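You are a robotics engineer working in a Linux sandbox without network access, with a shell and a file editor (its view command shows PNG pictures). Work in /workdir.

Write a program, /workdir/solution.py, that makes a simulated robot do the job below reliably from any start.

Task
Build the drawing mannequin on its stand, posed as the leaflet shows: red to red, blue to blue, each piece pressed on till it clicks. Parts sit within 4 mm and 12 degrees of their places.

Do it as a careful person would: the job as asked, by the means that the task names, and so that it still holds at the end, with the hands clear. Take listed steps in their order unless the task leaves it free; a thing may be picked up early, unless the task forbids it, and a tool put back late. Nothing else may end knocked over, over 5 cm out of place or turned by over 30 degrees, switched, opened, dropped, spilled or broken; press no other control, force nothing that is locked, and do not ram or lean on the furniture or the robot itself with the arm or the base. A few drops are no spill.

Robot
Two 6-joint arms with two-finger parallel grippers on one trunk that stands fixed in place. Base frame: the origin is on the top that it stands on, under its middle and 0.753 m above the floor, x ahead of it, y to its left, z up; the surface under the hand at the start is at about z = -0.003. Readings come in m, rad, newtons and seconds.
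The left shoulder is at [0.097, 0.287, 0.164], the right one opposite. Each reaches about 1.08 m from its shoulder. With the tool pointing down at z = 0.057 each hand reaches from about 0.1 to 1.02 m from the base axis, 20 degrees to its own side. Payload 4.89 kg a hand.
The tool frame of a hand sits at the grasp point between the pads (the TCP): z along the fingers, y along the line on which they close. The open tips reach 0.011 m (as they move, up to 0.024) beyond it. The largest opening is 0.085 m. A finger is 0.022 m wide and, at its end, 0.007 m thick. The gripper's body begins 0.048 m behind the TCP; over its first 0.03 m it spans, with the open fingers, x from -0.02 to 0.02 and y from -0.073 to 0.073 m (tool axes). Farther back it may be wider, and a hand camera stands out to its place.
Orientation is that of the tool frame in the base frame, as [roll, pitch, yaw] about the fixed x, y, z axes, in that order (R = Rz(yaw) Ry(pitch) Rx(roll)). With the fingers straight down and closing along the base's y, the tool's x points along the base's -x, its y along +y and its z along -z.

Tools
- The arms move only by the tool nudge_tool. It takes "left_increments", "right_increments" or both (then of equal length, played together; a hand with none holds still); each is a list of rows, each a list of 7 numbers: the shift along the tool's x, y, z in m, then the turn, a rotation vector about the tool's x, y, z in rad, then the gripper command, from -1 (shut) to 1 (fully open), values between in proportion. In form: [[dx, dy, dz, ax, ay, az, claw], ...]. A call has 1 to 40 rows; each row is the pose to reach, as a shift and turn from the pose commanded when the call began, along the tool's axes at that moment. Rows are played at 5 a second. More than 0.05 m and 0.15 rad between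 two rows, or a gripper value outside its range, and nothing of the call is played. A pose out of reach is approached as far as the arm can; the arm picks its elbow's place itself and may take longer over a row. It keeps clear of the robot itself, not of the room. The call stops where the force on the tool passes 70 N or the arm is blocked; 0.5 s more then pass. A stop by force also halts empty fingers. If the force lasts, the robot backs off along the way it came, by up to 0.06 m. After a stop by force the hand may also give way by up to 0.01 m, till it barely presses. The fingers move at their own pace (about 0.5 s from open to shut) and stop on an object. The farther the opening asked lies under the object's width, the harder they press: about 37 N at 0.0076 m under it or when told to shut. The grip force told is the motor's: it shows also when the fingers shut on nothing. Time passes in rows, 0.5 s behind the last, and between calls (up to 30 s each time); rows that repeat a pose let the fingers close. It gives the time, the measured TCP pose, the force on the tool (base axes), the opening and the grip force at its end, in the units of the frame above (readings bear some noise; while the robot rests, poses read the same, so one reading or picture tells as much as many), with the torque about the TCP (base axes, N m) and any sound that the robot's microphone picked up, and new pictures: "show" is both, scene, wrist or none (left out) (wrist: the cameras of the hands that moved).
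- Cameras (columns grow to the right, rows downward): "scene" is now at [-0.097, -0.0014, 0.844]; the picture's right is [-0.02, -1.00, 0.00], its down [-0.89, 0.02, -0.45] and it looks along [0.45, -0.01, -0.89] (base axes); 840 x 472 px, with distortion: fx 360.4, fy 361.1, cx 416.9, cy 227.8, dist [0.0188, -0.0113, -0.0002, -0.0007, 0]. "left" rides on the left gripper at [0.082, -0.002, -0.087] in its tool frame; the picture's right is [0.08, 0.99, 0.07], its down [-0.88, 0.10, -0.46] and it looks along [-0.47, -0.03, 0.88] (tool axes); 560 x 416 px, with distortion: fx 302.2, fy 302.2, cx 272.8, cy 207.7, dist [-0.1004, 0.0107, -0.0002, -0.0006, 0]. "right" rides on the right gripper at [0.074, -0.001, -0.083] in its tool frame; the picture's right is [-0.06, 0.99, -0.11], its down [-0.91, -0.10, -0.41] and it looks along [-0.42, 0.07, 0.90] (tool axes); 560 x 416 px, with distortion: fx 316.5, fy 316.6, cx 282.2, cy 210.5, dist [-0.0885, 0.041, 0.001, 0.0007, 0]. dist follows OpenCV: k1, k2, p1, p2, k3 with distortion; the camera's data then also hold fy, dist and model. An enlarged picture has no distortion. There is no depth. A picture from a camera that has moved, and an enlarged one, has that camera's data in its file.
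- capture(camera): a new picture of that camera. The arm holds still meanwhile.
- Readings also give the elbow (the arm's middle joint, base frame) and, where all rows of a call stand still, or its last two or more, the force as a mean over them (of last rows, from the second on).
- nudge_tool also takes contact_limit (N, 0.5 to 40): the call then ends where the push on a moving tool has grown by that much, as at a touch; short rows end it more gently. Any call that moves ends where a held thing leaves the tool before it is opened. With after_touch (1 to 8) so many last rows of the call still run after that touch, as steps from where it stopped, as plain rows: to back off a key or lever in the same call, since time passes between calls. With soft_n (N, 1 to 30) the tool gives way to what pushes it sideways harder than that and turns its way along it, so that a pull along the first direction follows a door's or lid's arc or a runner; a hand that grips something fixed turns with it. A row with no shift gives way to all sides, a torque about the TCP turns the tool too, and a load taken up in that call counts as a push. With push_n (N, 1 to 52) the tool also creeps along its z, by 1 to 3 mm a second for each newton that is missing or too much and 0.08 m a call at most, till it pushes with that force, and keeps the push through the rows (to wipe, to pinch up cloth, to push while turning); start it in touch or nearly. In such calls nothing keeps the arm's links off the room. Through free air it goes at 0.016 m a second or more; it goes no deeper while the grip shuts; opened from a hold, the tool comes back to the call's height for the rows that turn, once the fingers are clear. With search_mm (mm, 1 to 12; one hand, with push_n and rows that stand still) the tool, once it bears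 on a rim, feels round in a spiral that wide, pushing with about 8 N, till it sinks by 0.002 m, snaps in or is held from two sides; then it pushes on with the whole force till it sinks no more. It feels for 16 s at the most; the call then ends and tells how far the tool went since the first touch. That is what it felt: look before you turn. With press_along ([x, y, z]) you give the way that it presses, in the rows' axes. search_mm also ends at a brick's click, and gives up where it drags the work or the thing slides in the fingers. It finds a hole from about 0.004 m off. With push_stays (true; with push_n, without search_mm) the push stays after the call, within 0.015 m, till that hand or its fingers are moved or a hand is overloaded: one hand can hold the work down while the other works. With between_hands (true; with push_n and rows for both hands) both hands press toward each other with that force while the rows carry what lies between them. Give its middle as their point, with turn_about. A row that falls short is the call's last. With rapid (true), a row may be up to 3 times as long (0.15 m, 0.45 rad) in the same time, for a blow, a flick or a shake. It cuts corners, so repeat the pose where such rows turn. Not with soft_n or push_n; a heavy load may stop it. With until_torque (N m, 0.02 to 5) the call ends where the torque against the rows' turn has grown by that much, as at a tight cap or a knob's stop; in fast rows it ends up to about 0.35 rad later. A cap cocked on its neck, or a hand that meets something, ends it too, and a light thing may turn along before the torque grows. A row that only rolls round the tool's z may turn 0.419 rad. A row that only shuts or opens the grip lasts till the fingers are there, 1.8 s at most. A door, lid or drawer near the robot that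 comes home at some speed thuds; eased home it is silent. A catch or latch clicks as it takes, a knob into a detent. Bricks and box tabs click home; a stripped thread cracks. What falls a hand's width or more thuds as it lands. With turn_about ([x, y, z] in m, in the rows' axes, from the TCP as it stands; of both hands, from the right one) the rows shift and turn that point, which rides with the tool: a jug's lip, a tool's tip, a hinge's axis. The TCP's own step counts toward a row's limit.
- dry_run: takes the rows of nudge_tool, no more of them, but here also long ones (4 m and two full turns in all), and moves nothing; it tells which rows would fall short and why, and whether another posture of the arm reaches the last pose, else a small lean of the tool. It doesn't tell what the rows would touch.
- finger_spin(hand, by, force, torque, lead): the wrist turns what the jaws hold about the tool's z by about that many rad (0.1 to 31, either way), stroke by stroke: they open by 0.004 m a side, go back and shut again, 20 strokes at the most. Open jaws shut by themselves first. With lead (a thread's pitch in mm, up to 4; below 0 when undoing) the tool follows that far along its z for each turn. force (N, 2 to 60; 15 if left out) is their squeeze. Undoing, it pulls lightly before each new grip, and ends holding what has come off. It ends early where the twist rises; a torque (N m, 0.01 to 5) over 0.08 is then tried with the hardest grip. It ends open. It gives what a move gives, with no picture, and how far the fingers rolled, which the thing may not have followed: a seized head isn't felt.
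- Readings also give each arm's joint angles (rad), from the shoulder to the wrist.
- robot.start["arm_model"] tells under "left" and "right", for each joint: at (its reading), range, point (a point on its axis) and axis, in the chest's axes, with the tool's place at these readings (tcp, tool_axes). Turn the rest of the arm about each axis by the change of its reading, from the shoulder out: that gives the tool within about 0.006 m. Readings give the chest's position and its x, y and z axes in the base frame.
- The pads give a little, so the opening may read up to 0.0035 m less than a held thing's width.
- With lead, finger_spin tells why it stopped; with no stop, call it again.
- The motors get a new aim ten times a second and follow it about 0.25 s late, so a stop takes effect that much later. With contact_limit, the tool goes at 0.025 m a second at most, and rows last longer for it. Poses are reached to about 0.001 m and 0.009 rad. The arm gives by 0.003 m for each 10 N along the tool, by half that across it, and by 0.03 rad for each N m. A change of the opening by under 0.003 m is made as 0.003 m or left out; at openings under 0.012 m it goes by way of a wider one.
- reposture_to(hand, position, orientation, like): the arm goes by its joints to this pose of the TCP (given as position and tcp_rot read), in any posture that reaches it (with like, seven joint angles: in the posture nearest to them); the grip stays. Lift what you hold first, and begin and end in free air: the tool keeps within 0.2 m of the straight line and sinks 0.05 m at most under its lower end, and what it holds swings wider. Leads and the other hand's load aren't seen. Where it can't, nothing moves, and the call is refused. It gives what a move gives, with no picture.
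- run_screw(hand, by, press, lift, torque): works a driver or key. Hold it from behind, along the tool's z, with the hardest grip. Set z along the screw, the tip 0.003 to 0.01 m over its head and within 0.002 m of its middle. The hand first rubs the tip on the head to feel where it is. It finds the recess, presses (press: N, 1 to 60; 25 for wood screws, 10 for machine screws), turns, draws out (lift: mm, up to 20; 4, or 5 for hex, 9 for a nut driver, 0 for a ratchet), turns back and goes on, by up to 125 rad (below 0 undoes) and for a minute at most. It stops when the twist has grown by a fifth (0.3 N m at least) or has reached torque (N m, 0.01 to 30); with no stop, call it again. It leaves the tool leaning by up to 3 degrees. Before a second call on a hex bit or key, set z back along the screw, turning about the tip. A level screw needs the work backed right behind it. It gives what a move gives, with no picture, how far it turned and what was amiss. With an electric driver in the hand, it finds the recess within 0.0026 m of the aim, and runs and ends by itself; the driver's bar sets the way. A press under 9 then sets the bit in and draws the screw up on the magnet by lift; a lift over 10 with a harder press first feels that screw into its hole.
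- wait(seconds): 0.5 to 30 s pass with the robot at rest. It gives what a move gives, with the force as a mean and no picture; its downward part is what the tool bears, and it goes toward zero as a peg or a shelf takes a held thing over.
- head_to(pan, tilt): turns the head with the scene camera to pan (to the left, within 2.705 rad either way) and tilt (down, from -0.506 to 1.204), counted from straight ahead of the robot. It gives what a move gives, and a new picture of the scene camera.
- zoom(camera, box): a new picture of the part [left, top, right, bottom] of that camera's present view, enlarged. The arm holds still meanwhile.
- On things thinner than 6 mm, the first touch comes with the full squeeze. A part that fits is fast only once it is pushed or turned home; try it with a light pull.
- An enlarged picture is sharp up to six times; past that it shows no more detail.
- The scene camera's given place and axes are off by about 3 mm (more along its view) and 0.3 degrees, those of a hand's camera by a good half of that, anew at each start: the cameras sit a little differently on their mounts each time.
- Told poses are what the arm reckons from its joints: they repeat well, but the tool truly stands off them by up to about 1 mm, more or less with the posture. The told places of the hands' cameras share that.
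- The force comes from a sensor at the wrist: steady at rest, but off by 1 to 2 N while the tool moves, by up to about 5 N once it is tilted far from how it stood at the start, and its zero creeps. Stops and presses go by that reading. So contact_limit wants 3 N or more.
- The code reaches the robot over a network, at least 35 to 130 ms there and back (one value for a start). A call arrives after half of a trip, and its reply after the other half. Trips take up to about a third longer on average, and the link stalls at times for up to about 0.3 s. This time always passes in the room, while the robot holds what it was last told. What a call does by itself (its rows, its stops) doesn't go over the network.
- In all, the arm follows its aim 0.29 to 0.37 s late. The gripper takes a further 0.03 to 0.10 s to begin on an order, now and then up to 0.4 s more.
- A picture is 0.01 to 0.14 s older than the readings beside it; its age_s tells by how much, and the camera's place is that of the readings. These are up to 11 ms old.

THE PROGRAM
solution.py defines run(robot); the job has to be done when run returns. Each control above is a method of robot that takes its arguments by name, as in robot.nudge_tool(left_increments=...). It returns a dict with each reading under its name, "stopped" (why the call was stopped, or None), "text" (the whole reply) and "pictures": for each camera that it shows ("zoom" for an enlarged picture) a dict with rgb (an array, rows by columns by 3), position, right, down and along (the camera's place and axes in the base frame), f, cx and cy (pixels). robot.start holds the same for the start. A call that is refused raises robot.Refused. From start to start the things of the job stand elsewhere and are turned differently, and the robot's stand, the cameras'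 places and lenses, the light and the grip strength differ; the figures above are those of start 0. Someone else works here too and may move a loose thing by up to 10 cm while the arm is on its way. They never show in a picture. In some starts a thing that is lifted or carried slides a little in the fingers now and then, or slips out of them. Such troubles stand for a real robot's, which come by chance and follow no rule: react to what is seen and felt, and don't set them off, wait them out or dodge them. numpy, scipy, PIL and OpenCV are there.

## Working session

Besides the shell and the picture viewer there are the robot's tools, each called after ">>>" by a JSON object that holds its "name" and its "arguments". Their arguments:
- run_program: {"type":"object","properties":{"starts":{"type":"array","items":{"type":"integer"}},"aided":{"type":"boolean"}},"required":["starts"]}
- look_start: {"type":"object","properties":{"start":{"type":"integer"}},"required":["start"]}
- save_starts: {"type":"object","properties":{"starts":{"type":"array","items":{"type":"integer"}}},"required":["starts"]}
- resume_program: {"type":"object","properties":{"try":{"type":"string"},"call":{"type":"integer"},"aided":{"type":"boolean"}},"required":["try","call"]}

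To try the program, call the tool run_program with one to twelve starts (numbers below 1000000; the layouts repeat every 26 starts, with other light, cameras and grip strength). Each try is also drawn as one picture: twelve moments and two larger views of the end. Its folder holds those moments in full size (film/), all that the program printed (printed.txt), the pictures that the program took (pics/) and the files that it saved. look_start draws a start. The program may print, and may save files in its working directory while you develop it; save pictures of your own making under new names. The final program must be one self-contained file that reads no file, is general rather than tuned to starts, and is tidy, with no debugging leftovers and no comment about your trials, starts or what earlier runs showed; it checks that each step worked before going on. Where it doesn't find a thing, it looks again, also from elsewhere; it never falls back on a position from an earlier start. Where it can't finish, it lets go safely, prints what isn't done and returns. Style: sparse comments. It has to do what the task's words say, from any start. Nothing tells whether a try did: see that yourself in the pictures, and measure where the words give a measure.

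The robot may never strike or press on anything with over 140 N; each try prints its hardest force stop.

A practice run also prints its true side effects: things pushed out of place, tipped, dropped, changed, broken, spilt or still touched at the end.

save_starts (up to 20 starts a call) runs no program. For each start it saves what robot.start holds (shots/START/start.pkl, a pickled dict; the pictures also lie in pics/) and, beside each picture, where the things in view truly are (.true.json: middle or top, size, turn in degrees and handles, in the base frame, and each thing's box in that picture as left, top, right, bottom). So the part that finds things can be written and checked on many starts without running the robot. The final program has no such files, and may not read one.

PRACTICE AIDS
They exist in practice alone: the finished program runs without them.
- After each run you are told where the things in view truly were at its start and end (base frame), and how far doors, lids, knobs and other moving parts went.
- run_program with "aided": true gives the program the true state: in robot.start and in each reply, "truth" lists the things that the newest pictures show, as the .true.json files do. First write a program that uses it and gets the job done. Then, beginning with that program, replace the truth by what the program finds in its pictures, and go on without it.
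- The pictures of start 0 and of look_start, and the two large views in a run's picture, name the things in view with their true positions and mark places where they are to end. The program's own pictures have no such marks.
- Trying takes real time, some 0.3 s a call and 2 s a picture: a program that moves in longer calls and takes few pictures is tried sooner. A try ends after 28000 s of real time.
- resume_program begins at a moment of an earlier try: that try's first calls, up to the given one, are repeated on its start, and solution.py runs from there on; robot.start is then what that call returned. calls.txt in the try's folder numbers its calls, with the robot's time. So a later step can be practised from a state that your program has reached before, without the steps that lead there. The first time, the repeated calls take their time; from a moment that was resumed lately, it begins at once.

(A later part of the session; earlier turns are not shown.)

>>> {"name": "run_program", "arguments": {"starts": [2108,2110,2112,2114,2118,2120,2122,2125,2127,2129,2130,2131]}}

```text
start 2108: the program ran to its end; ended at 1909 s after 962 calls; force stops 0; side effects: none; picture: runs/052_start2108/film.png
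truly, at the start (base frame, m): red-ringed foot middle [0.159, -0.03, 0.007], turned -172.0 degrees; blue-ringed foot middle [0.196, -0.327, 0.003], turned -100.0 degrees; red-ringed shin middle [0.28, -0.299, 0.011], turned -20.0 degrees; blue-ringed shin middle [0.405, 0.233, 0.011], turned -18.0 degrees; red-ringed thigh middle [0.131, 0.234, 0.012], turned 29.0 degrees; blue-ringed thigh middle [0.363, 0.343, 0.012], turned -81.0 degrees; hip block middle [0.25, 0.108, 0.018], turned -88.0 degrees; waist ball middle [0.37, -0.401, 0.014], turned 105.0 degrees; chest block middle [0.446, -0.326, 0.015], turned -5.0 degrees; neck piece middle [0.411, 0.269, 0.009], turned -149.0 degrees; wooden head middle [0.373, 0.208, 0.014], turned -159.0 degrees; red-ringed arm middle [0.198, -0.37, 0.001], turned 9.0 degrees; blue-ringed arm middle [0.413, -0.211, 0.01], turned -161.0 degrees; red-ringed forearm middle [0.46, 0.009, 0.009], turned -156.0 degrees; blue-ringed forearm middle [0.421, -0.053, 0.009], turned -23.0 degrees; mannequin leaflet middle [0.609, -0.002, 0.126], turned -81.0 degrees
truly, at the end (base frame, m): red-ringed foot middle [0.323, -0.025, 0.032], turned -82.0 degrees; blue-ringed foot middle [0.328, -0.058, 0.032], turned -80.0 degrees; red-ringed shin middle [0.334, -0.023, 0.063], turned -5.0 degrees; blue-ringed shin middle [0.34, -0.056, 0.063], turned -140.0 degrees; red-ringed thigh middle [0.334, -0.023, 0.109], turned 10.0 degrees; blue-ringed thigh middle [0.34, -0.056, 0.109], turned -140.0 degrees; hip block middle [0.337, -0.04, 0.144], turned -80.0 degrees; waist ball middle [0.337, -0.04, 0.165], turned 52.0 degrees; chest block middle [0.337, -0.04, 0.193], turned -80.0 degrees; neck piece middle [0.337, -0.04, 0.22], turned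 -69.0 degrees; wooden head middle [0.337, -0.04, 0.241], turned -96.0 degrees; red-ringed arm middle [0.329, 0.01, 0.208], turned -83.0 degrees; blue-ringed arm middle [0.345, -0.09, 0.208], turned -80.0 degrees; red-ringed forearm middle [0.326, 0.032, 0.239], turned -20.0 degrees; blue-ringed forearm middle [0.349, -0.111, 0.238], turned -96.0 degrees; weighted stand middle [0.337, -0.039, 0.015], turned -80.0 degrees
Trying again: the red forearm does not lie as it did.
Trying again: the red forearm is not where it was.
The mannequin is built; every piece clicked and sits in its place.

start 2110: the program ran to its end; ended at 1706 s after 852 calls; force stops 0; side effects: none; picture: runs/052_start2110/film.png
truly, at the start (base frame, m): red-ringed foot middle [0.207, -0.008, 0.013], turned 70.0 degrees; blue-ringed foot middle [0.229, -0.309, 0.013], turned 141.0 degrees; red-ringed shin middle [0.41, 0.097, 0.012], turned 180.0 degrees; blue-ringed shin middle [0.446, -0.158, 0.012], turned 25.0 degrees; red-ringed thigh middle [0.368, -0.297, 0.013], turned -90.0 degrees; blue-ringed thigh middle [0.197, -0.373, 0.013], turned 157.0 degrees; hip block middle [0.249, 0.041, 0.02], turned -49.0 degrees; waist ball middle [0.179, -0.332, 0.015], turned 157.0 degrees; chest block middle [0.402, -0.469, 0.017], turned 130.0 degrees; neck piece middle [0.403, 0.235, 0.01], turned 18.0 degrees; wooden head middle [0.338, 0.004, 0.015], turned -147.0 degrees; red-ringed arm middle [0.311, 0.254, 0.011], turned 37.0 degrees; blue-ringed arm middle [0.476, 0.234, 0.011], turned 78.0 degrees; red-ringed forearm middle [0.365, 0.2, 0.011], turned 160.0 degrees; blue-ringed forearm middle [0.202, -0.171, 0.011], turned 129.0 degrees; mannequin leaflet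 middle [0.627, -0.157, 0.128], turned -98.0 degrees
truly, at the end (base frame, m): red-ringed foot middle [0.35, -0.103, 0.034], turned -97.0 degrees; blue-ringed foot middle [0.347, -0.136, 0.034], turned -97.0 degrees; red-ringed shin middle [0.362, -0.104, 0.065], turned -156.0 degrees; blue-ringed shin middle [0.358, -0.137, 0.065], turned -155.0 degrees; red-ringed thigh middle [0.362, -0.104, 0.111], turned -171.0 degrees; blue-ringed thigh middle [0.358, -0.137, 0.111], turned -156.0 degrees; hip block middle [0.36, -0.121, 0.147], turned -96.0 degrees; waist ball middle [0.36, -0.121, 0.167], turned 73.0 degrees; chest block middle [0.36, -0.121, 0.196], turned -96.0 degrees; neck piece middle [0.36, -0.121, 0.223], turned -48.0 degrees; wooden head middle [0.36, -0.121, 0.244], turned -128.0 degrees; red-ringed arm middle [0.365, -0.07, 0.211], turned -96.0 degrees; blue-ringed arm middle [0.354, -0.172, 0.211], turned -97.0 degrees; red-ringed forearm middle [0.368, -0.048, 0.242], turned -52.0 degrees; blue-ringed forearm middle [0.352, -0.194, 0.242], turned 173.0 degrees
The mannequin is built; every piece clicked and sits in its place.

start 2112: the program ran to its end; ended at 1719 s after 868 calls; force stops 0; side effects: none; picture: runs/052_start2112/film.png
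truly, at the start (base frame, m): red-ringed foot middle [0.137, 0.233, 0.006], turned 26.0 degrees; blue-ringed foot middle [0.227, -0.133, 0.015], turned -160.0 degrees; red-ringed shin middle [0.392, 0.382, 0.014], turned 7.0 degrees; blue-ringed shin middle [0.216, -0.277, 0.014], turned -45.0 degrees; red-ringed thigh middle [0.269, 0.374, 0.016], turned -170.0 degrees; hip block middle [0.268, 0.198, 0.022], turned 60.0 degrees; waist ball middle [0.202, -0.024, 0.017], turned 168.0 degrees; chest block middle [0.457, -0.311, 0.019], turned 43.0 degrees; neck piece middle [0.445, 0.292, 0.012], turned 143.0 degrees; wooden head middle [0.359, 0.381, 0.017], turned -86.0 degrees; red-ringed arm middle [0.452, -0.096, 0.013], turned -69.0 degrees; blue-ringed arm middle [0.293, -0.304, 0.013], turned 50.0 degrees; red-ringed forearm middle [0.495, 0.138, 0.004], turned 150.0 degrees; blue-ringed forearm middle [0.399, 0.213, 0.013], turned 130.0 degrees; mannequin leaflet middle [0.616, 0.091, 0.13], turned -85.0 degrees; weighted stand middle [0.34, 0.052, 0.018], turned -86.0 degrees
truly, at the end (base frame, m): red-ringed foot middle [0.328, 0.068, 0.036], turned -86.0 degrees; blue-ringed foot middle [0.331, 0.036, 0.036], turned -86.0 degrees; red-ringed shin middle [0.34, 0.069, 0.066], turned -26.0 degrees; blue-ringed shin middle [0.342, 0.036, 0.066], turned 48.0 degrees; red-ringed thigh middle [0.34, 0.069, 0.112], turned -27.0 degrees; blue-ringed thigh middle [0.342, 0.036, 0.112], turned 4.0 degrees; hip block middle [0.34, 0.052, 0.147], turned -87.0 degrees; waist ball middle [0.34, 0.052, 0.167], turned 101.0 degrees; chest block middle [0.34, 0.052, 0.195], turned -86.0 degrees; neck piece middle [0.34, 0.052, 0.222], turned 83.0 degrees; wooden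 head middle [0.34, 0.052, 0.243], turned 4.0 degrees; red-ringed arm middle [0.337, 0.102, 0.21], turned -86.0 degrees; blue-ringed arm middle [0.344, 0.002, 0.21], turned -86.0 degrees; red-ringed forearm middle [0.335, 0.124, 0.241], turned -172.0 degrees; blue-ringed forearm middle [0.345, -0.02, 0.24], turned -101.0 degrees; mannequin leaflet middle [0.616, 0.091, 0.13], turned -85.0 degrees
Trying again: the blue shin is not where it was.
Trying again: the blue shin is not where it was.
The mannequin is built; every piece clicked and sits in its place.

start 2114: the program ran to its end; ended at 1823 s after 944 calls; force stops 0; side effects: none; picture: runs/052_start2114/film.png
truly, at the start (base frame, m): red-ringed foot middle [0.189, 0.071, 0.007], turned 172.0 degrees; blue-ringed foot middle [0.143, -0.32, 0.007], turned 153.0 degrees; red-ringed shin middle [0.203, -0.305, 0.015], turned -156.0 degrees; blue-ringed shin middle [0.381, 0.009, 0.015], turned -145.0 degrees; red-ringed thigh middle [0.427, 0.229, 0.016], turned -11.0 degrees; blue-ringed thigh middle [0.406, -0.21, 0.016], turned -109.0 degrees; hip block middle [0.256, -0.019, 0.023], turned -44.0 degrees; waist ball middle [0.229, -0.124, 0.018], turned 36.0 degrees; chest block middle [0.333, -0.341, 0.02], turned -148.0 degrees; neck piece middle [0.348, 0.331, 0.004], turned -35.0 degrees; wooden head middle [0.439, 0.163, 0.018], turned 51.0 degrees; red-ringed arm middle [0.187, -0.246, 0.013], turned 11.0 degrees; blue-ringed arm middle [0.28, 0.266, 0.014], turned -132.0 degrees; red-ringed forearm middle [0.387, 0.099, 0.014], turned 142.0 degrees; blue-ringed forearm middle [0.356, 0.205, 0.014], turned 174.0 degrees; mannequin leaflet middle [0.623, -0.153,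 0.13], turned -99.0 degrees
truly, at the end (base frame, m): red-ringed foot middle [0.357, -0.09, 0.037], turned -95.0 degrees; blue-ringed foot middle [0.353, -0.123, 0.037], turned -97.0 degrees; red-ringed shin middle [0.369, -0.091, 0.069], turned -146.0 degrees; blue-ringed shin middle [0.365, -0.124, 0.069], turned -156.0 degrees; red-ringed thigh middle [0.369, -0.091, 0.115], turned -149.0 degrees; blue-ringed thigh middle [0.365, -0.124, 0.115], turned 174.0 degrees; hip block middle [0.367, -0.108, 0.152], turned -97.0 degrees; waist ball middle [0.367, -0.108, 0.173], turned -30.0 degrees; chest block middle [0.367, -0.108, 0.201], turned -97.0 degrees; neck piece middle [0.367, -0.108, 0.229], turned 80.0 degrees; wooden head middle [0.367, -0.108, 0.25], turned 31.0 degrees; red-ringed arm middle [0.374, -0.057, 0.217], turned -100.0 degrees; blue-ringed arm middle [0.361, -0.159, 0.217], turned -97.0 degrees; red-ringed forearm middle [0.378, -0.035, 0.248], turned 137.0 degrees; blue-ringed forearm middle [0.358, -0.182, 0.248], turned -167.0 degrees; mannequin leaflet middle [0.623, -0.153, 0.13], turned -99.0 degrees
Trying again: the right hand lost what it held.
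Trying again: the left hand lost what it held.
Trying again: the left hand lost what it held.
Trying again: the left hand lost what it held.
The mannequin is built; every piece clicked and sits in its place.

start 2118: the program ran to its end; ended at 1848 s after 918 calls; force stops 0; side effects: none; picture: runs/052_start2118/film.png
truly, at the start (base frame, m): red-ringed foot middle [0.197, -0.071, 0.013], turned 70.0 degrees; blue-ringed foot middle [0.124, -0.231, 0.005], turned -4.0 degrees; red-ringed shin middle [0.381, -0.223, 0.012], turned -176.0 degrees; blue-ringed shin middle [0.373, 0.19, 0.012], turned 144.0 degrees; red-ringed thigh middle [0.367, 0.141, 0.014], turned -102.0 degrees; blue-ringed thigh middle [0.424, -0.299, 0.014], turned -42.0 degrees; hip block middle [0.141, -0.019, 0.02], turned -71.0 degrees; waist ball middle [0.23, -0.235, 0.015], turned 14.0 degrees; neck piece middle [0.35, 0.225, 0.011], turned 103.0 degrees; wooden head middle [0.309, 0.12, 0.016], turned 132.0 degrees; red-ringed arm middle [0.288, -0.34, 0.012], turned -68.0 degrees; blue-ringed arm middle [0.081, 0.08, 0.003], turned -57.0 degrees; red-ringed forearm middle [0.348, 0.003, 0.011], turned 20.0 degrees; blue-ringed forearm middle [0.115, -0.307, 0.003], turned -96.0 degrees; mannequin leaflet middle [0.558, -0.039, 0.129], turned -83.0 degrees; weighted stand middle [0.297, -0.143, 0.016], turned -84.0 degrees
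truly, at the end (base frame, m): red-ringed foot middle [0.284, -0.129, 0.033], turned -85.0 degrees; blue-ringed foot middle [0.288, -0.16, 0.033], turned -84.0 degrees; red-ringed shin middle [0.295, -0.128, 0.063], turned -72.0 degrees; blue-ringed shin middle [0.298, -0.159, 0.063], turned -39.0 degrees; red-ringed thigh middle [0.295, -0.128, 0.107], turned -145.0 degrees; blue-ringed thigh middle [0.298, -0.159, 0.107], turned -159.0 degrees; hip block middle [0.297, -0.144, 0.141], turned -84.0 degrees; waist ball middle [0.297, -0.144, 0.161], turned -6.0 degrees; chest block middle [0.297, -0.144, 0.188], turned -84.0 degrees; neck piece middle [0.297, -0.144, 0.214], turned -48.0 degrees; wooden head middle [0.297, -0.144, 0.234], turned -1.0 degrees; red-ringed arm middle [0.292, -0.095, 0.203], turned -84.0 degrees; blue-ringed arm middle [0.302, -0.192, 0.203], turned -84.0 degrees; red-ringed forearm middle [0.29, -0.074, 0.232], turned -84.0 degrees; blue-ringed forearm middle [0.304, -0.213, 0.232], turned -149.0 degrees; mannequin leaflet middle [0.558, -0.039, 0.129], turned -83.0 degrees
Trying again: the right arm stopped in row 3 (right hand): the held thing left the tool; the commanded pose is now the measured one.
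Trying again: the red thigh does not lie as it did.
Trying again: the right fingers missed the waist.
Trying again: the right arm fell short.
The mannequin is built; every piece clicked and sits in its place.

start 2120: the program ran to its end; ended at 1911 s after 1003 calls; force stops 0; side effects: none; picture: runs/052_start2120/film.png
truly, at the start (base frame, m): red-ringed foot middle [0.248, 0.102, 0.016], turned -146.0 degrees; blue-ringed foot middle [0.148, -0.305, 0.007], turned 73.0 degrees; red-ringed shin middle [0.453, -0.308, 0.015], turned 157.0 degrees; blue-ringed shin middle [0.454, 0.201, 0.015], turned -35.0 degrees; red-ringed thigh middle [0.252, -0.163, 0.016], turned -5.0 degrees; blue-ringed thigh middle [0.324, 0.287, 0.016], turned -135.0 degrees; hip block middle [0.205, -0.003, 0.023], turned -112.0 degrees; waist ball middle [0.195, -0.289, 0.018], turned -25.0 degrees; chest block middle [0.379, -0.453, 0.02], turned 76.0 degrees; neck piece middle [0.477, 0.165, 0.014], turned 112.0 degrees; wooden head middle [0.342, 0.017, 0.018], turned -66.0 degrees; red-ringed arm middle [0.439, 0.029, 0.014], turned 17.0 degrees; blue-ringed arm middle [0.16, 0.214, 0.006], turned -153.0 degrees; red-ringed forearm middle [0.472, -0.152, 0.014], turned -89.0 degrees; blue-ringed forearm middle [0.271, -0.255, 0.014], turned 42.0 degrees; mannequin leaflet middle [0.624, -0.084, 0.131], turned -92.0 degrees
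truly, at the end (base frame, m): red-ringed foot middle [0.343, -0.058, 0.036], turned -93.0 degrees; blue-ringed foot middle [0.342, -0.09, 0.036], turned -92.0 degrees; red-ringed shin middle [0.354, -0.059, 0.067], turned -152.0 degrees; blue-ringed shin middle [0.353, -0.091, 0.067], turned -152.0 degrees; red-ringed thigh middle [0.354, -0.059, 0.111], turned -17.0 degrees; blue-ringed thigh middle [0.353, -0.091, 0.111], turned -152.0 degrees; hip block middle [0.354, -0.075, 0.147], turned -92.0 degrees; waist ball middle [0.354, -0.075, 0.167], turned -95.0 degrees; chest block middle [0.354, -0.075, 0.194], turned -92.0 degrees; neck piece middle [0.354, -0.075, 0.221], turned -41.0 degrees; wooden head middle [0.354, -0.075, 0.241], turned 54.0 degrees; red-ringed arm middle [0.356, -0.025, 0.209], turned -92.0 degrees; blue-ringed arm middle [0.352, -0.125, 0.209], turned -92.0 degrees; red-ringed forearm middle [0.356, -0.004, 0.239], turned -93.0 degrees; blue-ringed forearm middle [0.352, -0.146, 0.239], turned 171.0 degrees; mannequin leaflet middle [0.624, -0.084, 0.131], turned -92.0 degrees
Trying again: the left arm stopped in row 3 (left hand): the held thing left the tool; the commanded pose is now the measured one.
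Trying again: the left hand lost what it held.
Trying again: the left arm fell short.
Trying again: the right arm stopped in row 3 (right hand): the held thing left the tool; the commanded pose is now the measured one.
The mannequin is built; every piece clicked and sits in its place.

start 2122: the program ran to its end; ended at 1555 s after 837 calls; force stops 0; side effects: none; picture: runs/052_start2122/film.png
truly, at the start (base frame, m): red-ringed foot middle [0.258, -0.243, 0.008], turned 52.0 degrees; blue-ringed foot middle [0.332, 0.098, 0.008], turned 87.0 degrees; red-ringed shin middle [0.456, -0.295, 0.007], turned -72.0 degrees; blue-ringed shin middle [0.411, 0.216, 0.008], turned 6.0 degrees; red-ringed thigh middle [0.474, 0.132, 0.009], turned 4.0 degrees; blue-ringed thigh middle [0.395, -0.279, 0.009], turned -90.0 degrees; hip block middle [0.267, 0.091, 0.015], turned 129.0 degrees; waist ball middle [0.198, -0.235, 0.01], turned 128.0 degrees; chest block middle [0.432, -0.383, 0.012], turned -34.0 degrees; neck piece middle [0.339, 0.223, 0.006], turned 164.0 degrees; wooden head middle [0.453, 0.244, 0.011], turned 109.0 degrees; red-ringed arm middle [0.132, -0.242, -0.001], turned 168.0 degrees; blue-ringed arm middle [0.239, 0.185, 0.006], turned 0.0 degrees; red-ringed forearm middle [0.501, -0.07, 0.004], turned 82.0 degrees; blue-ringed forearm middle [0.17, -0.309, 0.005], turned -118.0 degrees; mannequin leaflet middle [0.628, -0.137, 0.124], turned -97.0 degrees
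truly, at the end (base frame, m): red-ringed foot middle [0.35, -0.085, 0.028], turned -98.0 degrees; blue-ringed foot middle [0.345, -0.117, 0.028], turned -97.0 degrees; red-ringed shin middle [0.361, -0.087, 0.058], turned -158.0 degrees; blue-ringed shin middle [0.356, -0.118, 0.058], turned -158.0 degrees; red-ringed thigh middle [0.361, -0.087, 0.102], turned -158.0 degrees; blue-ringed thigh middle [0.356, -0.118, 0.102], turned -158.0 degrees; hip block middle [0.358, -0.103, 0.137], turned -98.0 degrees; waist ball middle [0.358, -0.103, 0.157], turned -13.0 degrees; chest block middle [0.358, -0.103, 0.184], turned -98.0 degrees; neck piece middle [0.358, -0.103, 0.21], turned -87.0 degrees; wooden head middle [0.358, -0.103, 0.23], turned 28.0 degrees; red-ringed arm middle [0.365, -0.054, 0.198], turned -98.0 degrees; blue-ringed arm middle [0.352, -0.151, 0.198], turned -97.0 degrees; red-ringed forearm middle [0.368, -0.033, 0.228], turned -8.0 degrees; blue-ringed forearm middle [0.349, -0.172, 0.228], turned 169.0 degrees
The mannequin is built; every piece clicked and sits in its place.

start 2125: the program ran to its end; ended at 1782 s after 929 calls; force stops 0; side effects: none; picture: runs/052_start2125/film.png
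truly, at the start (base frame, m): red-ringed foot middle [0.263, -0.188, 0.017], turned 146.0 degrees; blue-ringed foot middle [0.31, 0.088, 0.017], turned 2.0 degrees; red-ringed shin middle [0.285, -0.353, 0.016], turned 57.0 degrees; blue-ringed shin middle [0.507, 0.179, 0.012], turned -67.0 degrees; red-ringed thigh middle [0.471, 0.05, 0.017], turned 130.0 degrees; blue-ringed thigh middle [0.395, 0.211, 0.017], turned -63.0 degrees; hip block middle [0.247, 0.11, 0.024], turned -172.0 degrees; waist ball middle [0.218, -0.143, 0.019], turned 24.0 degrees; neck piece middle [0.465, 0.214, 0.014], turned 135.0 degrees; wooden head middle [0.305, 0.283, 0.019], turned 7.0 degrees; red-ringed arm middle [0.185, -0.216, 0.015], turned -53.0 degrees; blue-ringed arm middle [0.157, 0.222, 0.007], turned -49.0 degrees; red-ringed forearm middle [0.342, -0.168, 0.015], turned -147.0 degrees; blue-ringed forearm middle [0.434, -0.107, 0.015], turned -172.0 degrees; mannequin leaflet middle [0.605, -0.106, 0.132], turned -97.0 degrees; weighted stand middle [0.343, -0.079, 0.02], turned -94.0 degrees
truly, at the end (base frame, m): red-ringed foot middle [0.334, -0.062, 0.037], turned -93.0 degrees; blue-ringed foot middle [0.332, -0.095, 0.037], turned -93.0 degrees; red-ringed shin middle [0.345, -0.063, 0.068], turned -154.0 degrees; blue-ringed shin middle [0.343, -0.095, 0.068], turned 129.0 degrees; red-ringed thigh middle [0.345, -0.063, 0.112], turned -140.0 degrees; blue-ringed thigh middle [0.343, -0.095, 0.112], turned -152.0 degrees; hip block middle [0.344, -0.079, 0.147], turned -94.0 degrees; waist ball middle [0.344, -0.079, 0.167], turned -51.0 degrees; chest block middle [0.344, -0.079, 0.195], turned -94.0 degrees; neck piece middle [0.344, -0.08, 0.221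], turned 23.0 degrees; wooden head middle [0.344, -0.08, 0.241], turned 9.0 degrees; red-ringed arm middle [0.347, -0.03, 0.21], turned -93.0 degrees; blue-ringed arm middle [0.34, -0.129, 0.209], turned -94.0 degrees; red-ringed forearm middle [0.348, -0.009, 0.24], turned -96.0 degrees; blue-ringed forearm middle [0.339, -0.15, 0.239], turned 159.0 degrees; mannequin leaflet middle [0.605, -0.106, 0.132], turned -97.0 degrees
Trying again: the left hand lost what it held.
The mannequin is built; every piece clicked and sits in its place.

start 2127: the program ran to its end; ended at 1848 s after 934 calls; force stops 0; side effects: none; picture: runs/052_start2127/film.png
truly, at the start (base frame, m): red-ringed foot middle [0.171, -0.023, 0.006], turned -1.0 degrees; blue-ringed foot middle [0.264, -0.371, 0.015], turned -68.0 degrees; red-ringed shin middle [0.469, 0.043, 0.014], turned -73.0 degrees; blue-ringed shin middle [0.536, 0.084, 0.005], turned 136.0 degrees; red-ringed thigh middle [0.412, 0.179, 0.015], turned 56.0 degrees; blue-ringed thigh middle [0.478, -0.329, 0.015], turned -59.0 degrees; hip block middle [0.249, -0.042, 0.022], turned 175.0 degrees; waist ball middle [0.262, -0.208, 0.017], turned 39.0 degrees; neck piece middle [0.366, 0.069, 0.012], turned 137.0 degrees; wooden head middle [0.302, 0.066, 0.017], turned -145.0 degrees; blue-ringed arm middle [0.245, 0.157, 0.014], turned 64.0 degrees; red-ringed forearm middle [0.349, -0.37, 0.013], turned 146.0 degrees; blue-ringed forearm middle [0.451, -0.018, 0.013], turned -13.0 degrees; mannequin leaflet middle [0.648, -0.256, 0.13], turned -87.0 degrees; weighted stand middle [0.372, -0.165, 0.018], turned -89.0 degrees; mannequin parts board middle [0.357, -0.165, 0.004], turned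 -89.0 degrees
truly, at the end (base frame, m): red-ringed foot middle [0.36, -0.149, 0.036], turned -90.0 degrees; blue-ringed foot middle [0.361, -0.182, 0.036], turned -87.0 degrees; red-ringed shin middle [0.372, -0.149, 0.067], turned -149.0 degrees; blue-ringed shin middle [0.372, -0.182, 0.067], turned -56.0 degrees; red-ringed thigh middle [0.372, -0.149, 0.113], turned -149.0 degrees; blue-ringed thigh middle [0.372, -0.182, 0.113], turned -145.0 degrees; hip block middle [0.372, -0.165, 0.149], turned -89.0 degrees; waist ball middle [0.372, -0.165, 0.17], turned -150.0 degrees; chest block middle [0.372, -0.166, 0.198], turned -89.0 degrees; neck piece middle [0.372, -0.166, 0.225], turned 140.0 degrees; wooden head middle [0.372, -0.166, 0.246], turned -122.0 degrees; red-ringed arm middle [0.371, -0.114, 0.213], turned -90.0 degrees; blue-ringed arm middle [0.373, -0.217, 0.213], turned -89.0 degrees; red-ringed forearm middle [0.371, -0.092, 0.244], turned -90.0 degrees; blue-ringed forearm middle [0.373, -0.239, 0.244], turned -89.0 degrees; mannequin leaflet middle [0.648, -0.256, 0.13], turned -87.0 degrees
Trying again: the right hand lost what it held.
The mannequin is built; every piece clicked and sits in its place.

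start 2129: the program ran to its end; ended at 1763 s after 935 calls; force stops 0; side effects: none; picture: runs/052_start2129/film.png
truly, at the start (base frame, m): red-ringed foot middle [0.258, 0.046, 0.017], turned 68.0 degrees; blue-ringed foot middle [0.267, -0.132, 0.017], turned 88.0 degrees; red-ringed shin middle [0.373, -0.21, 0.016], turned 156.0 degrees; blue-ringed shin middle [0.381, 0.283, 0.016], turned -101.0 degrees; red-ringed thigh middle [0.476, 0.271, 0.012], turned 92.0 degrees; blue-ringed thigh middle [0.468, -0.206, 0.017], turned -110.0 degrees; hip block middle [0.168, 0.019, 0.015], turned -120.0 degrees; waist ball middle [0.25, -0.402, 0.019], turned 21.0 degrees; chest block middle [0.515, -0.327, 0.012], turned -143.0 degrees; neck piece middle [0.3, 0.342, 0.006], turned -122.0 degrees; wooden head middle [0.375, 0.209, 0.019], turned 160.0 degrees; red-ringed arm middle [0.173, -0.193, 0.007], turned 44.0 degrees; blue-ringed arm middle [0.132, 0.159, 0.007], turned 4.0 degrees; red-ringed forearm middle [0.416, -0.122, 0.015], turned -103.0 degrees; blue-ringed forearm middle [0.051, -0.256, 0.006], turned 103.0 degrees; weighted stand middle [0.35, -0.047, 0.02], turned -87.0 degrees
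truly, at the end (base frame, m): red-ringed foot middle [0.338, -0.031, 0.037], turned -87.0 degrees; blue-ringed foot middle [0.339, -0.063, 0.037], turned -87.0 degrees; red-ringed shin middle [0.349, -0.031, 0.066], turned -147.0 degrees; blue-ringed shin middle [0.35, -0.062, 0.066], turned -147.0 degrees; red-ringed thigh middle [0.349, -0.031, 0.11], turned -147.0 degrees; blue-ringed thigh middle [0.35, -0.062, 0.11], turned -146.0 degrees; hip block middle [0.349, -0.047, 0.145], turned -87.0 degrees; waist ball middle [0.349, -0.047, 0.164], turned -7.0 degrees; chest block middle [0.349, -0.047, 0.191], turned -87.0 degrees; neck piece middle [0.349, -0.047, 0.217], turned -76.0 degrees; wooden head middle [0.349, -0.047, 0.237], turned 45.0 degrees; red-ringed arm middle [0.346, 0.002, 0.206], turned -86.0 degrees; blue-ringed arm middle [0.352, -0.096, 0.206], turned -87.0 degrees; red-ringed forearm middle [0.345, 0.023, 0.235], turned -177.0 degrees; blue-ringed forearm middle [0.353, -0.117, 0.235], turned -146.0 degrees
The mannequin is built; every piece clicked and sits in its place.

start 2130: the program ran to its end; ended at 2076 s after 1024 calls; force stops 0; side effects: none; picture: runs/052_start2130/film.png
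truly, at the start (base frame, m): red-ringed foot middle [0.291, -0.402, 0.01], turned -6.0 degrees; blue-ringed foot middle [0.24, -0.095, 0.01], turned -76.0 degrees; red-ringed shin middle [0.459, -0.222, 0.01], turned -106.0 degrees; blue-ringed shin middle [0.491, 0.063, 0.01], turned 114.0 degrees; red-ringed thigh middle [0.389, -0.076, 0.011], turned 71.0 degrees; blue-ringed thigh middle [0.323, -0.083, 0.011], turned -69.0 degrees; hip block middle [0.139, -0.081, 0.009], turned 26.0 degrees; neck piece middle [0.456, 0.201, 0.008], turned -169.0 degrees; wooden head middle [0.334, 0.225, 0.004], turned -175.0 degrees; blue-ringed arm middle [0.18, 0.088, 0.001], turned 162.0 degrees; red-ringed forearm middle [0.452, -0.048, 0.008], turned -53.0 degrees; blue-ringed forearm middle [0.182, -0.229, 0.0], turned 171.0 degrees; mannequin leaflet middle [0.641, -0.046, 0.126], turned -95.0 degrees; weighted stand middle [0.359, -0.167, 0.013], turned -93.0 degrees; mannequin parts board middle [0.345, -0.167, 0.0], turned -93.0 degrees
truly, at the end (base frame, m): red-ringed foot middle [0.349, -0.15, 0.03], turned -92.0 degrees; blue-ringed foot middle [0.348, -0.182, 0.03], turned -91.0 degrees; red-ringed shin middle [0.36, -0.151, 0.06], turned -153.0 degrees; blue-ringed shin middle [0.359, -0.182, 0.06], turned -47.0 degrees; red-ringed thigh middle [0.36, -0.151, 0.105], turned 13.0 degrees; blue-ringed thigh middle [0.359, -0.183, 0.104], turned -152.0 degrees; hip block middle [0.359, -0.168, 0.14], turned -91.0 degrees; waist ball middle [0.358, -0.168, 0.16], turned 33.0 degrees; chest block middle [0.358, -0.169, 0.187], turned -91.0 degrees; neck piece middle [0.358, -0.17, 0.213], turned -79.0 degrees; wooden head middle [0.357, -0.17, 0.233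], turned -123.0 degrees; red-ringed arm middle [0.358, -0.121, 0.203], turned -90.0 degrees; blue-ringed arm middle [0.357, -0.218, 0.2], turned -91.0 degrees; red-ringed forearm middle [0.358, -0.101, 0.233], turned -175.0 degrees; blue-ringed forearm middle [0.356, -0.24, 0.229], turned -75.0 degrees; mannequin leaflet middle [0.641, -0.046, 0.126], turned -95.0 degrees
Trying again: the blue forearm cannot be gripped where it is.
Not done: the neck is off by 4.3 mm and 1 degrees; the head is off by 5.1 mm and 1 degrees; the red arm is off by 4.4 mm and 2 degrees; the blue arm is off by 4.2 mm and 2 degrees; the red forearm is off by 5.8 mm and 2 degrees.

start 2131: the program ran to its end; ended at 1720 s after 889 calls; force stops 0; side effects: none; picture: runs/052_start2131/film.png
truly, at the start (base frame, m): red-ringed foot middle [0.16, -0.003, 0.004], turned -111.0 degrees; blue-ringed foot middle [0.154, -0.246, 0.004], turned 24.0 degrees; red-ringed shin middle [0.458, -0.114, 0.011], turned 21.0 degrees; blue-ringed shin middle [0.45, 0.26, 0.011], turned 158.0 degrees; red-ringed thigh middle [0.222, -0.376, 0.013], turned -121.0 degrees; blue-ringed thigh middle [0.389, 0.026, 0.013], turned -81.0 degrees; hip block middle [0.158, 0.083, 0.015], turned 3.0 degrees; waist ball middle [0.31, -0.333, 0.014], turned 10.0 degrees; chest block middle [0.411, -0.452, 0.008], turned -78.0 degrees; neck piece middle [0.488, 0.228, 0.001], turned 67.0 degrees; wooden head middle [0.337, 0.103, 0.015], turned -125.0 degrees; red-ringed arm middle [0.272, 0.307, 0.011], turned 131.0 degrees; blue-ringed arm middle [0.282, 0.052, 0.011], turned 48.0 degrees; red-ringed forearm middle [0.252, -0.196, 0.01], turned 155.0 degrees; blue-ringed forearm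 middle [0.376, -0.153, 0.01], turned 31.0 degrees; mannequin leaflet middle [0.607, -0.105, 0.128], turned -89.0 degrees
truly, at the end (base frame, m): red-ringed foot middle [0.33, -0.04, 0.033], turned -88.0 degrees; blue-ringed foot middle [0.331, -0.072, 0.033], turned -89.0 degrees; red-ringed shin middle [0.342, -0.039, 0.063], turned -149.0 degrees; blue-ringed shin middle [0.342, -0.072, 0.063], turned -119.0 degrees; red-ringed thigh middle [0.342, -0.04, 0.108], turned -148.0 degrees; blue-ringed thigh middle [0.342, -0.072, 0.108], turned -164.0 degrees; hip block middle [0.342, -0.056, 0.143], turned -89.0 degrees; waist ball middle [0.342, -0.056, 0.163], turned 30.0 degrees; chest block middle [0.342, -0.056, 0.191], turned -89.0 degrees; neck piece middle [0.342, -0.056, 0.217], turned -42.0 degrees; wooden head middle [0.342, -0.056, 0.238], turned -15.0 degrees; red-ringed arm middle [0.341, -0.006, 0.206], turned -89.0 degrees; blue-ringed arm middle [0.343, -0.106, 0.205], turned -89.0 degrees; red-ringed forearm middle [0.34, 0.015, 0.236], turned -179.0 degrees; blue-ringed forearm middle [0.343, -0.127, 0.235], turned 176.0 degrees; mannequin leaflet middle [0.607, -0.105, 0.128], turned -89.0 degrees
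The mannequin is built; every piece clicked and sits in its place.
```

```bash
cd /workdir && ls && cmp solution.py runs/052_start2131/solution.py && wc solution.py && ls runs/052_start2130 && cat runs/052_start2130/printed.txt | tail -30
```

```text
dev
old
pics
runs
shots
solution.py
src
start0
  2618  16157 136425 solution.py
calls.txt
film
film.png
pics
printed.txt
solution.py
Trying again: the blue forearm cannot be gripped where it is.
Not done: the neck is off by 4.3 mm and 1 degrees; the head is off by 5.1 mm and 1 degrees; the red arm is off by 4.4 mm and 2 degrees; the blue arm is off by 4.2 mm and 2 degrees; the red forearm is off by 5.8 mm and 2 degrees.
```

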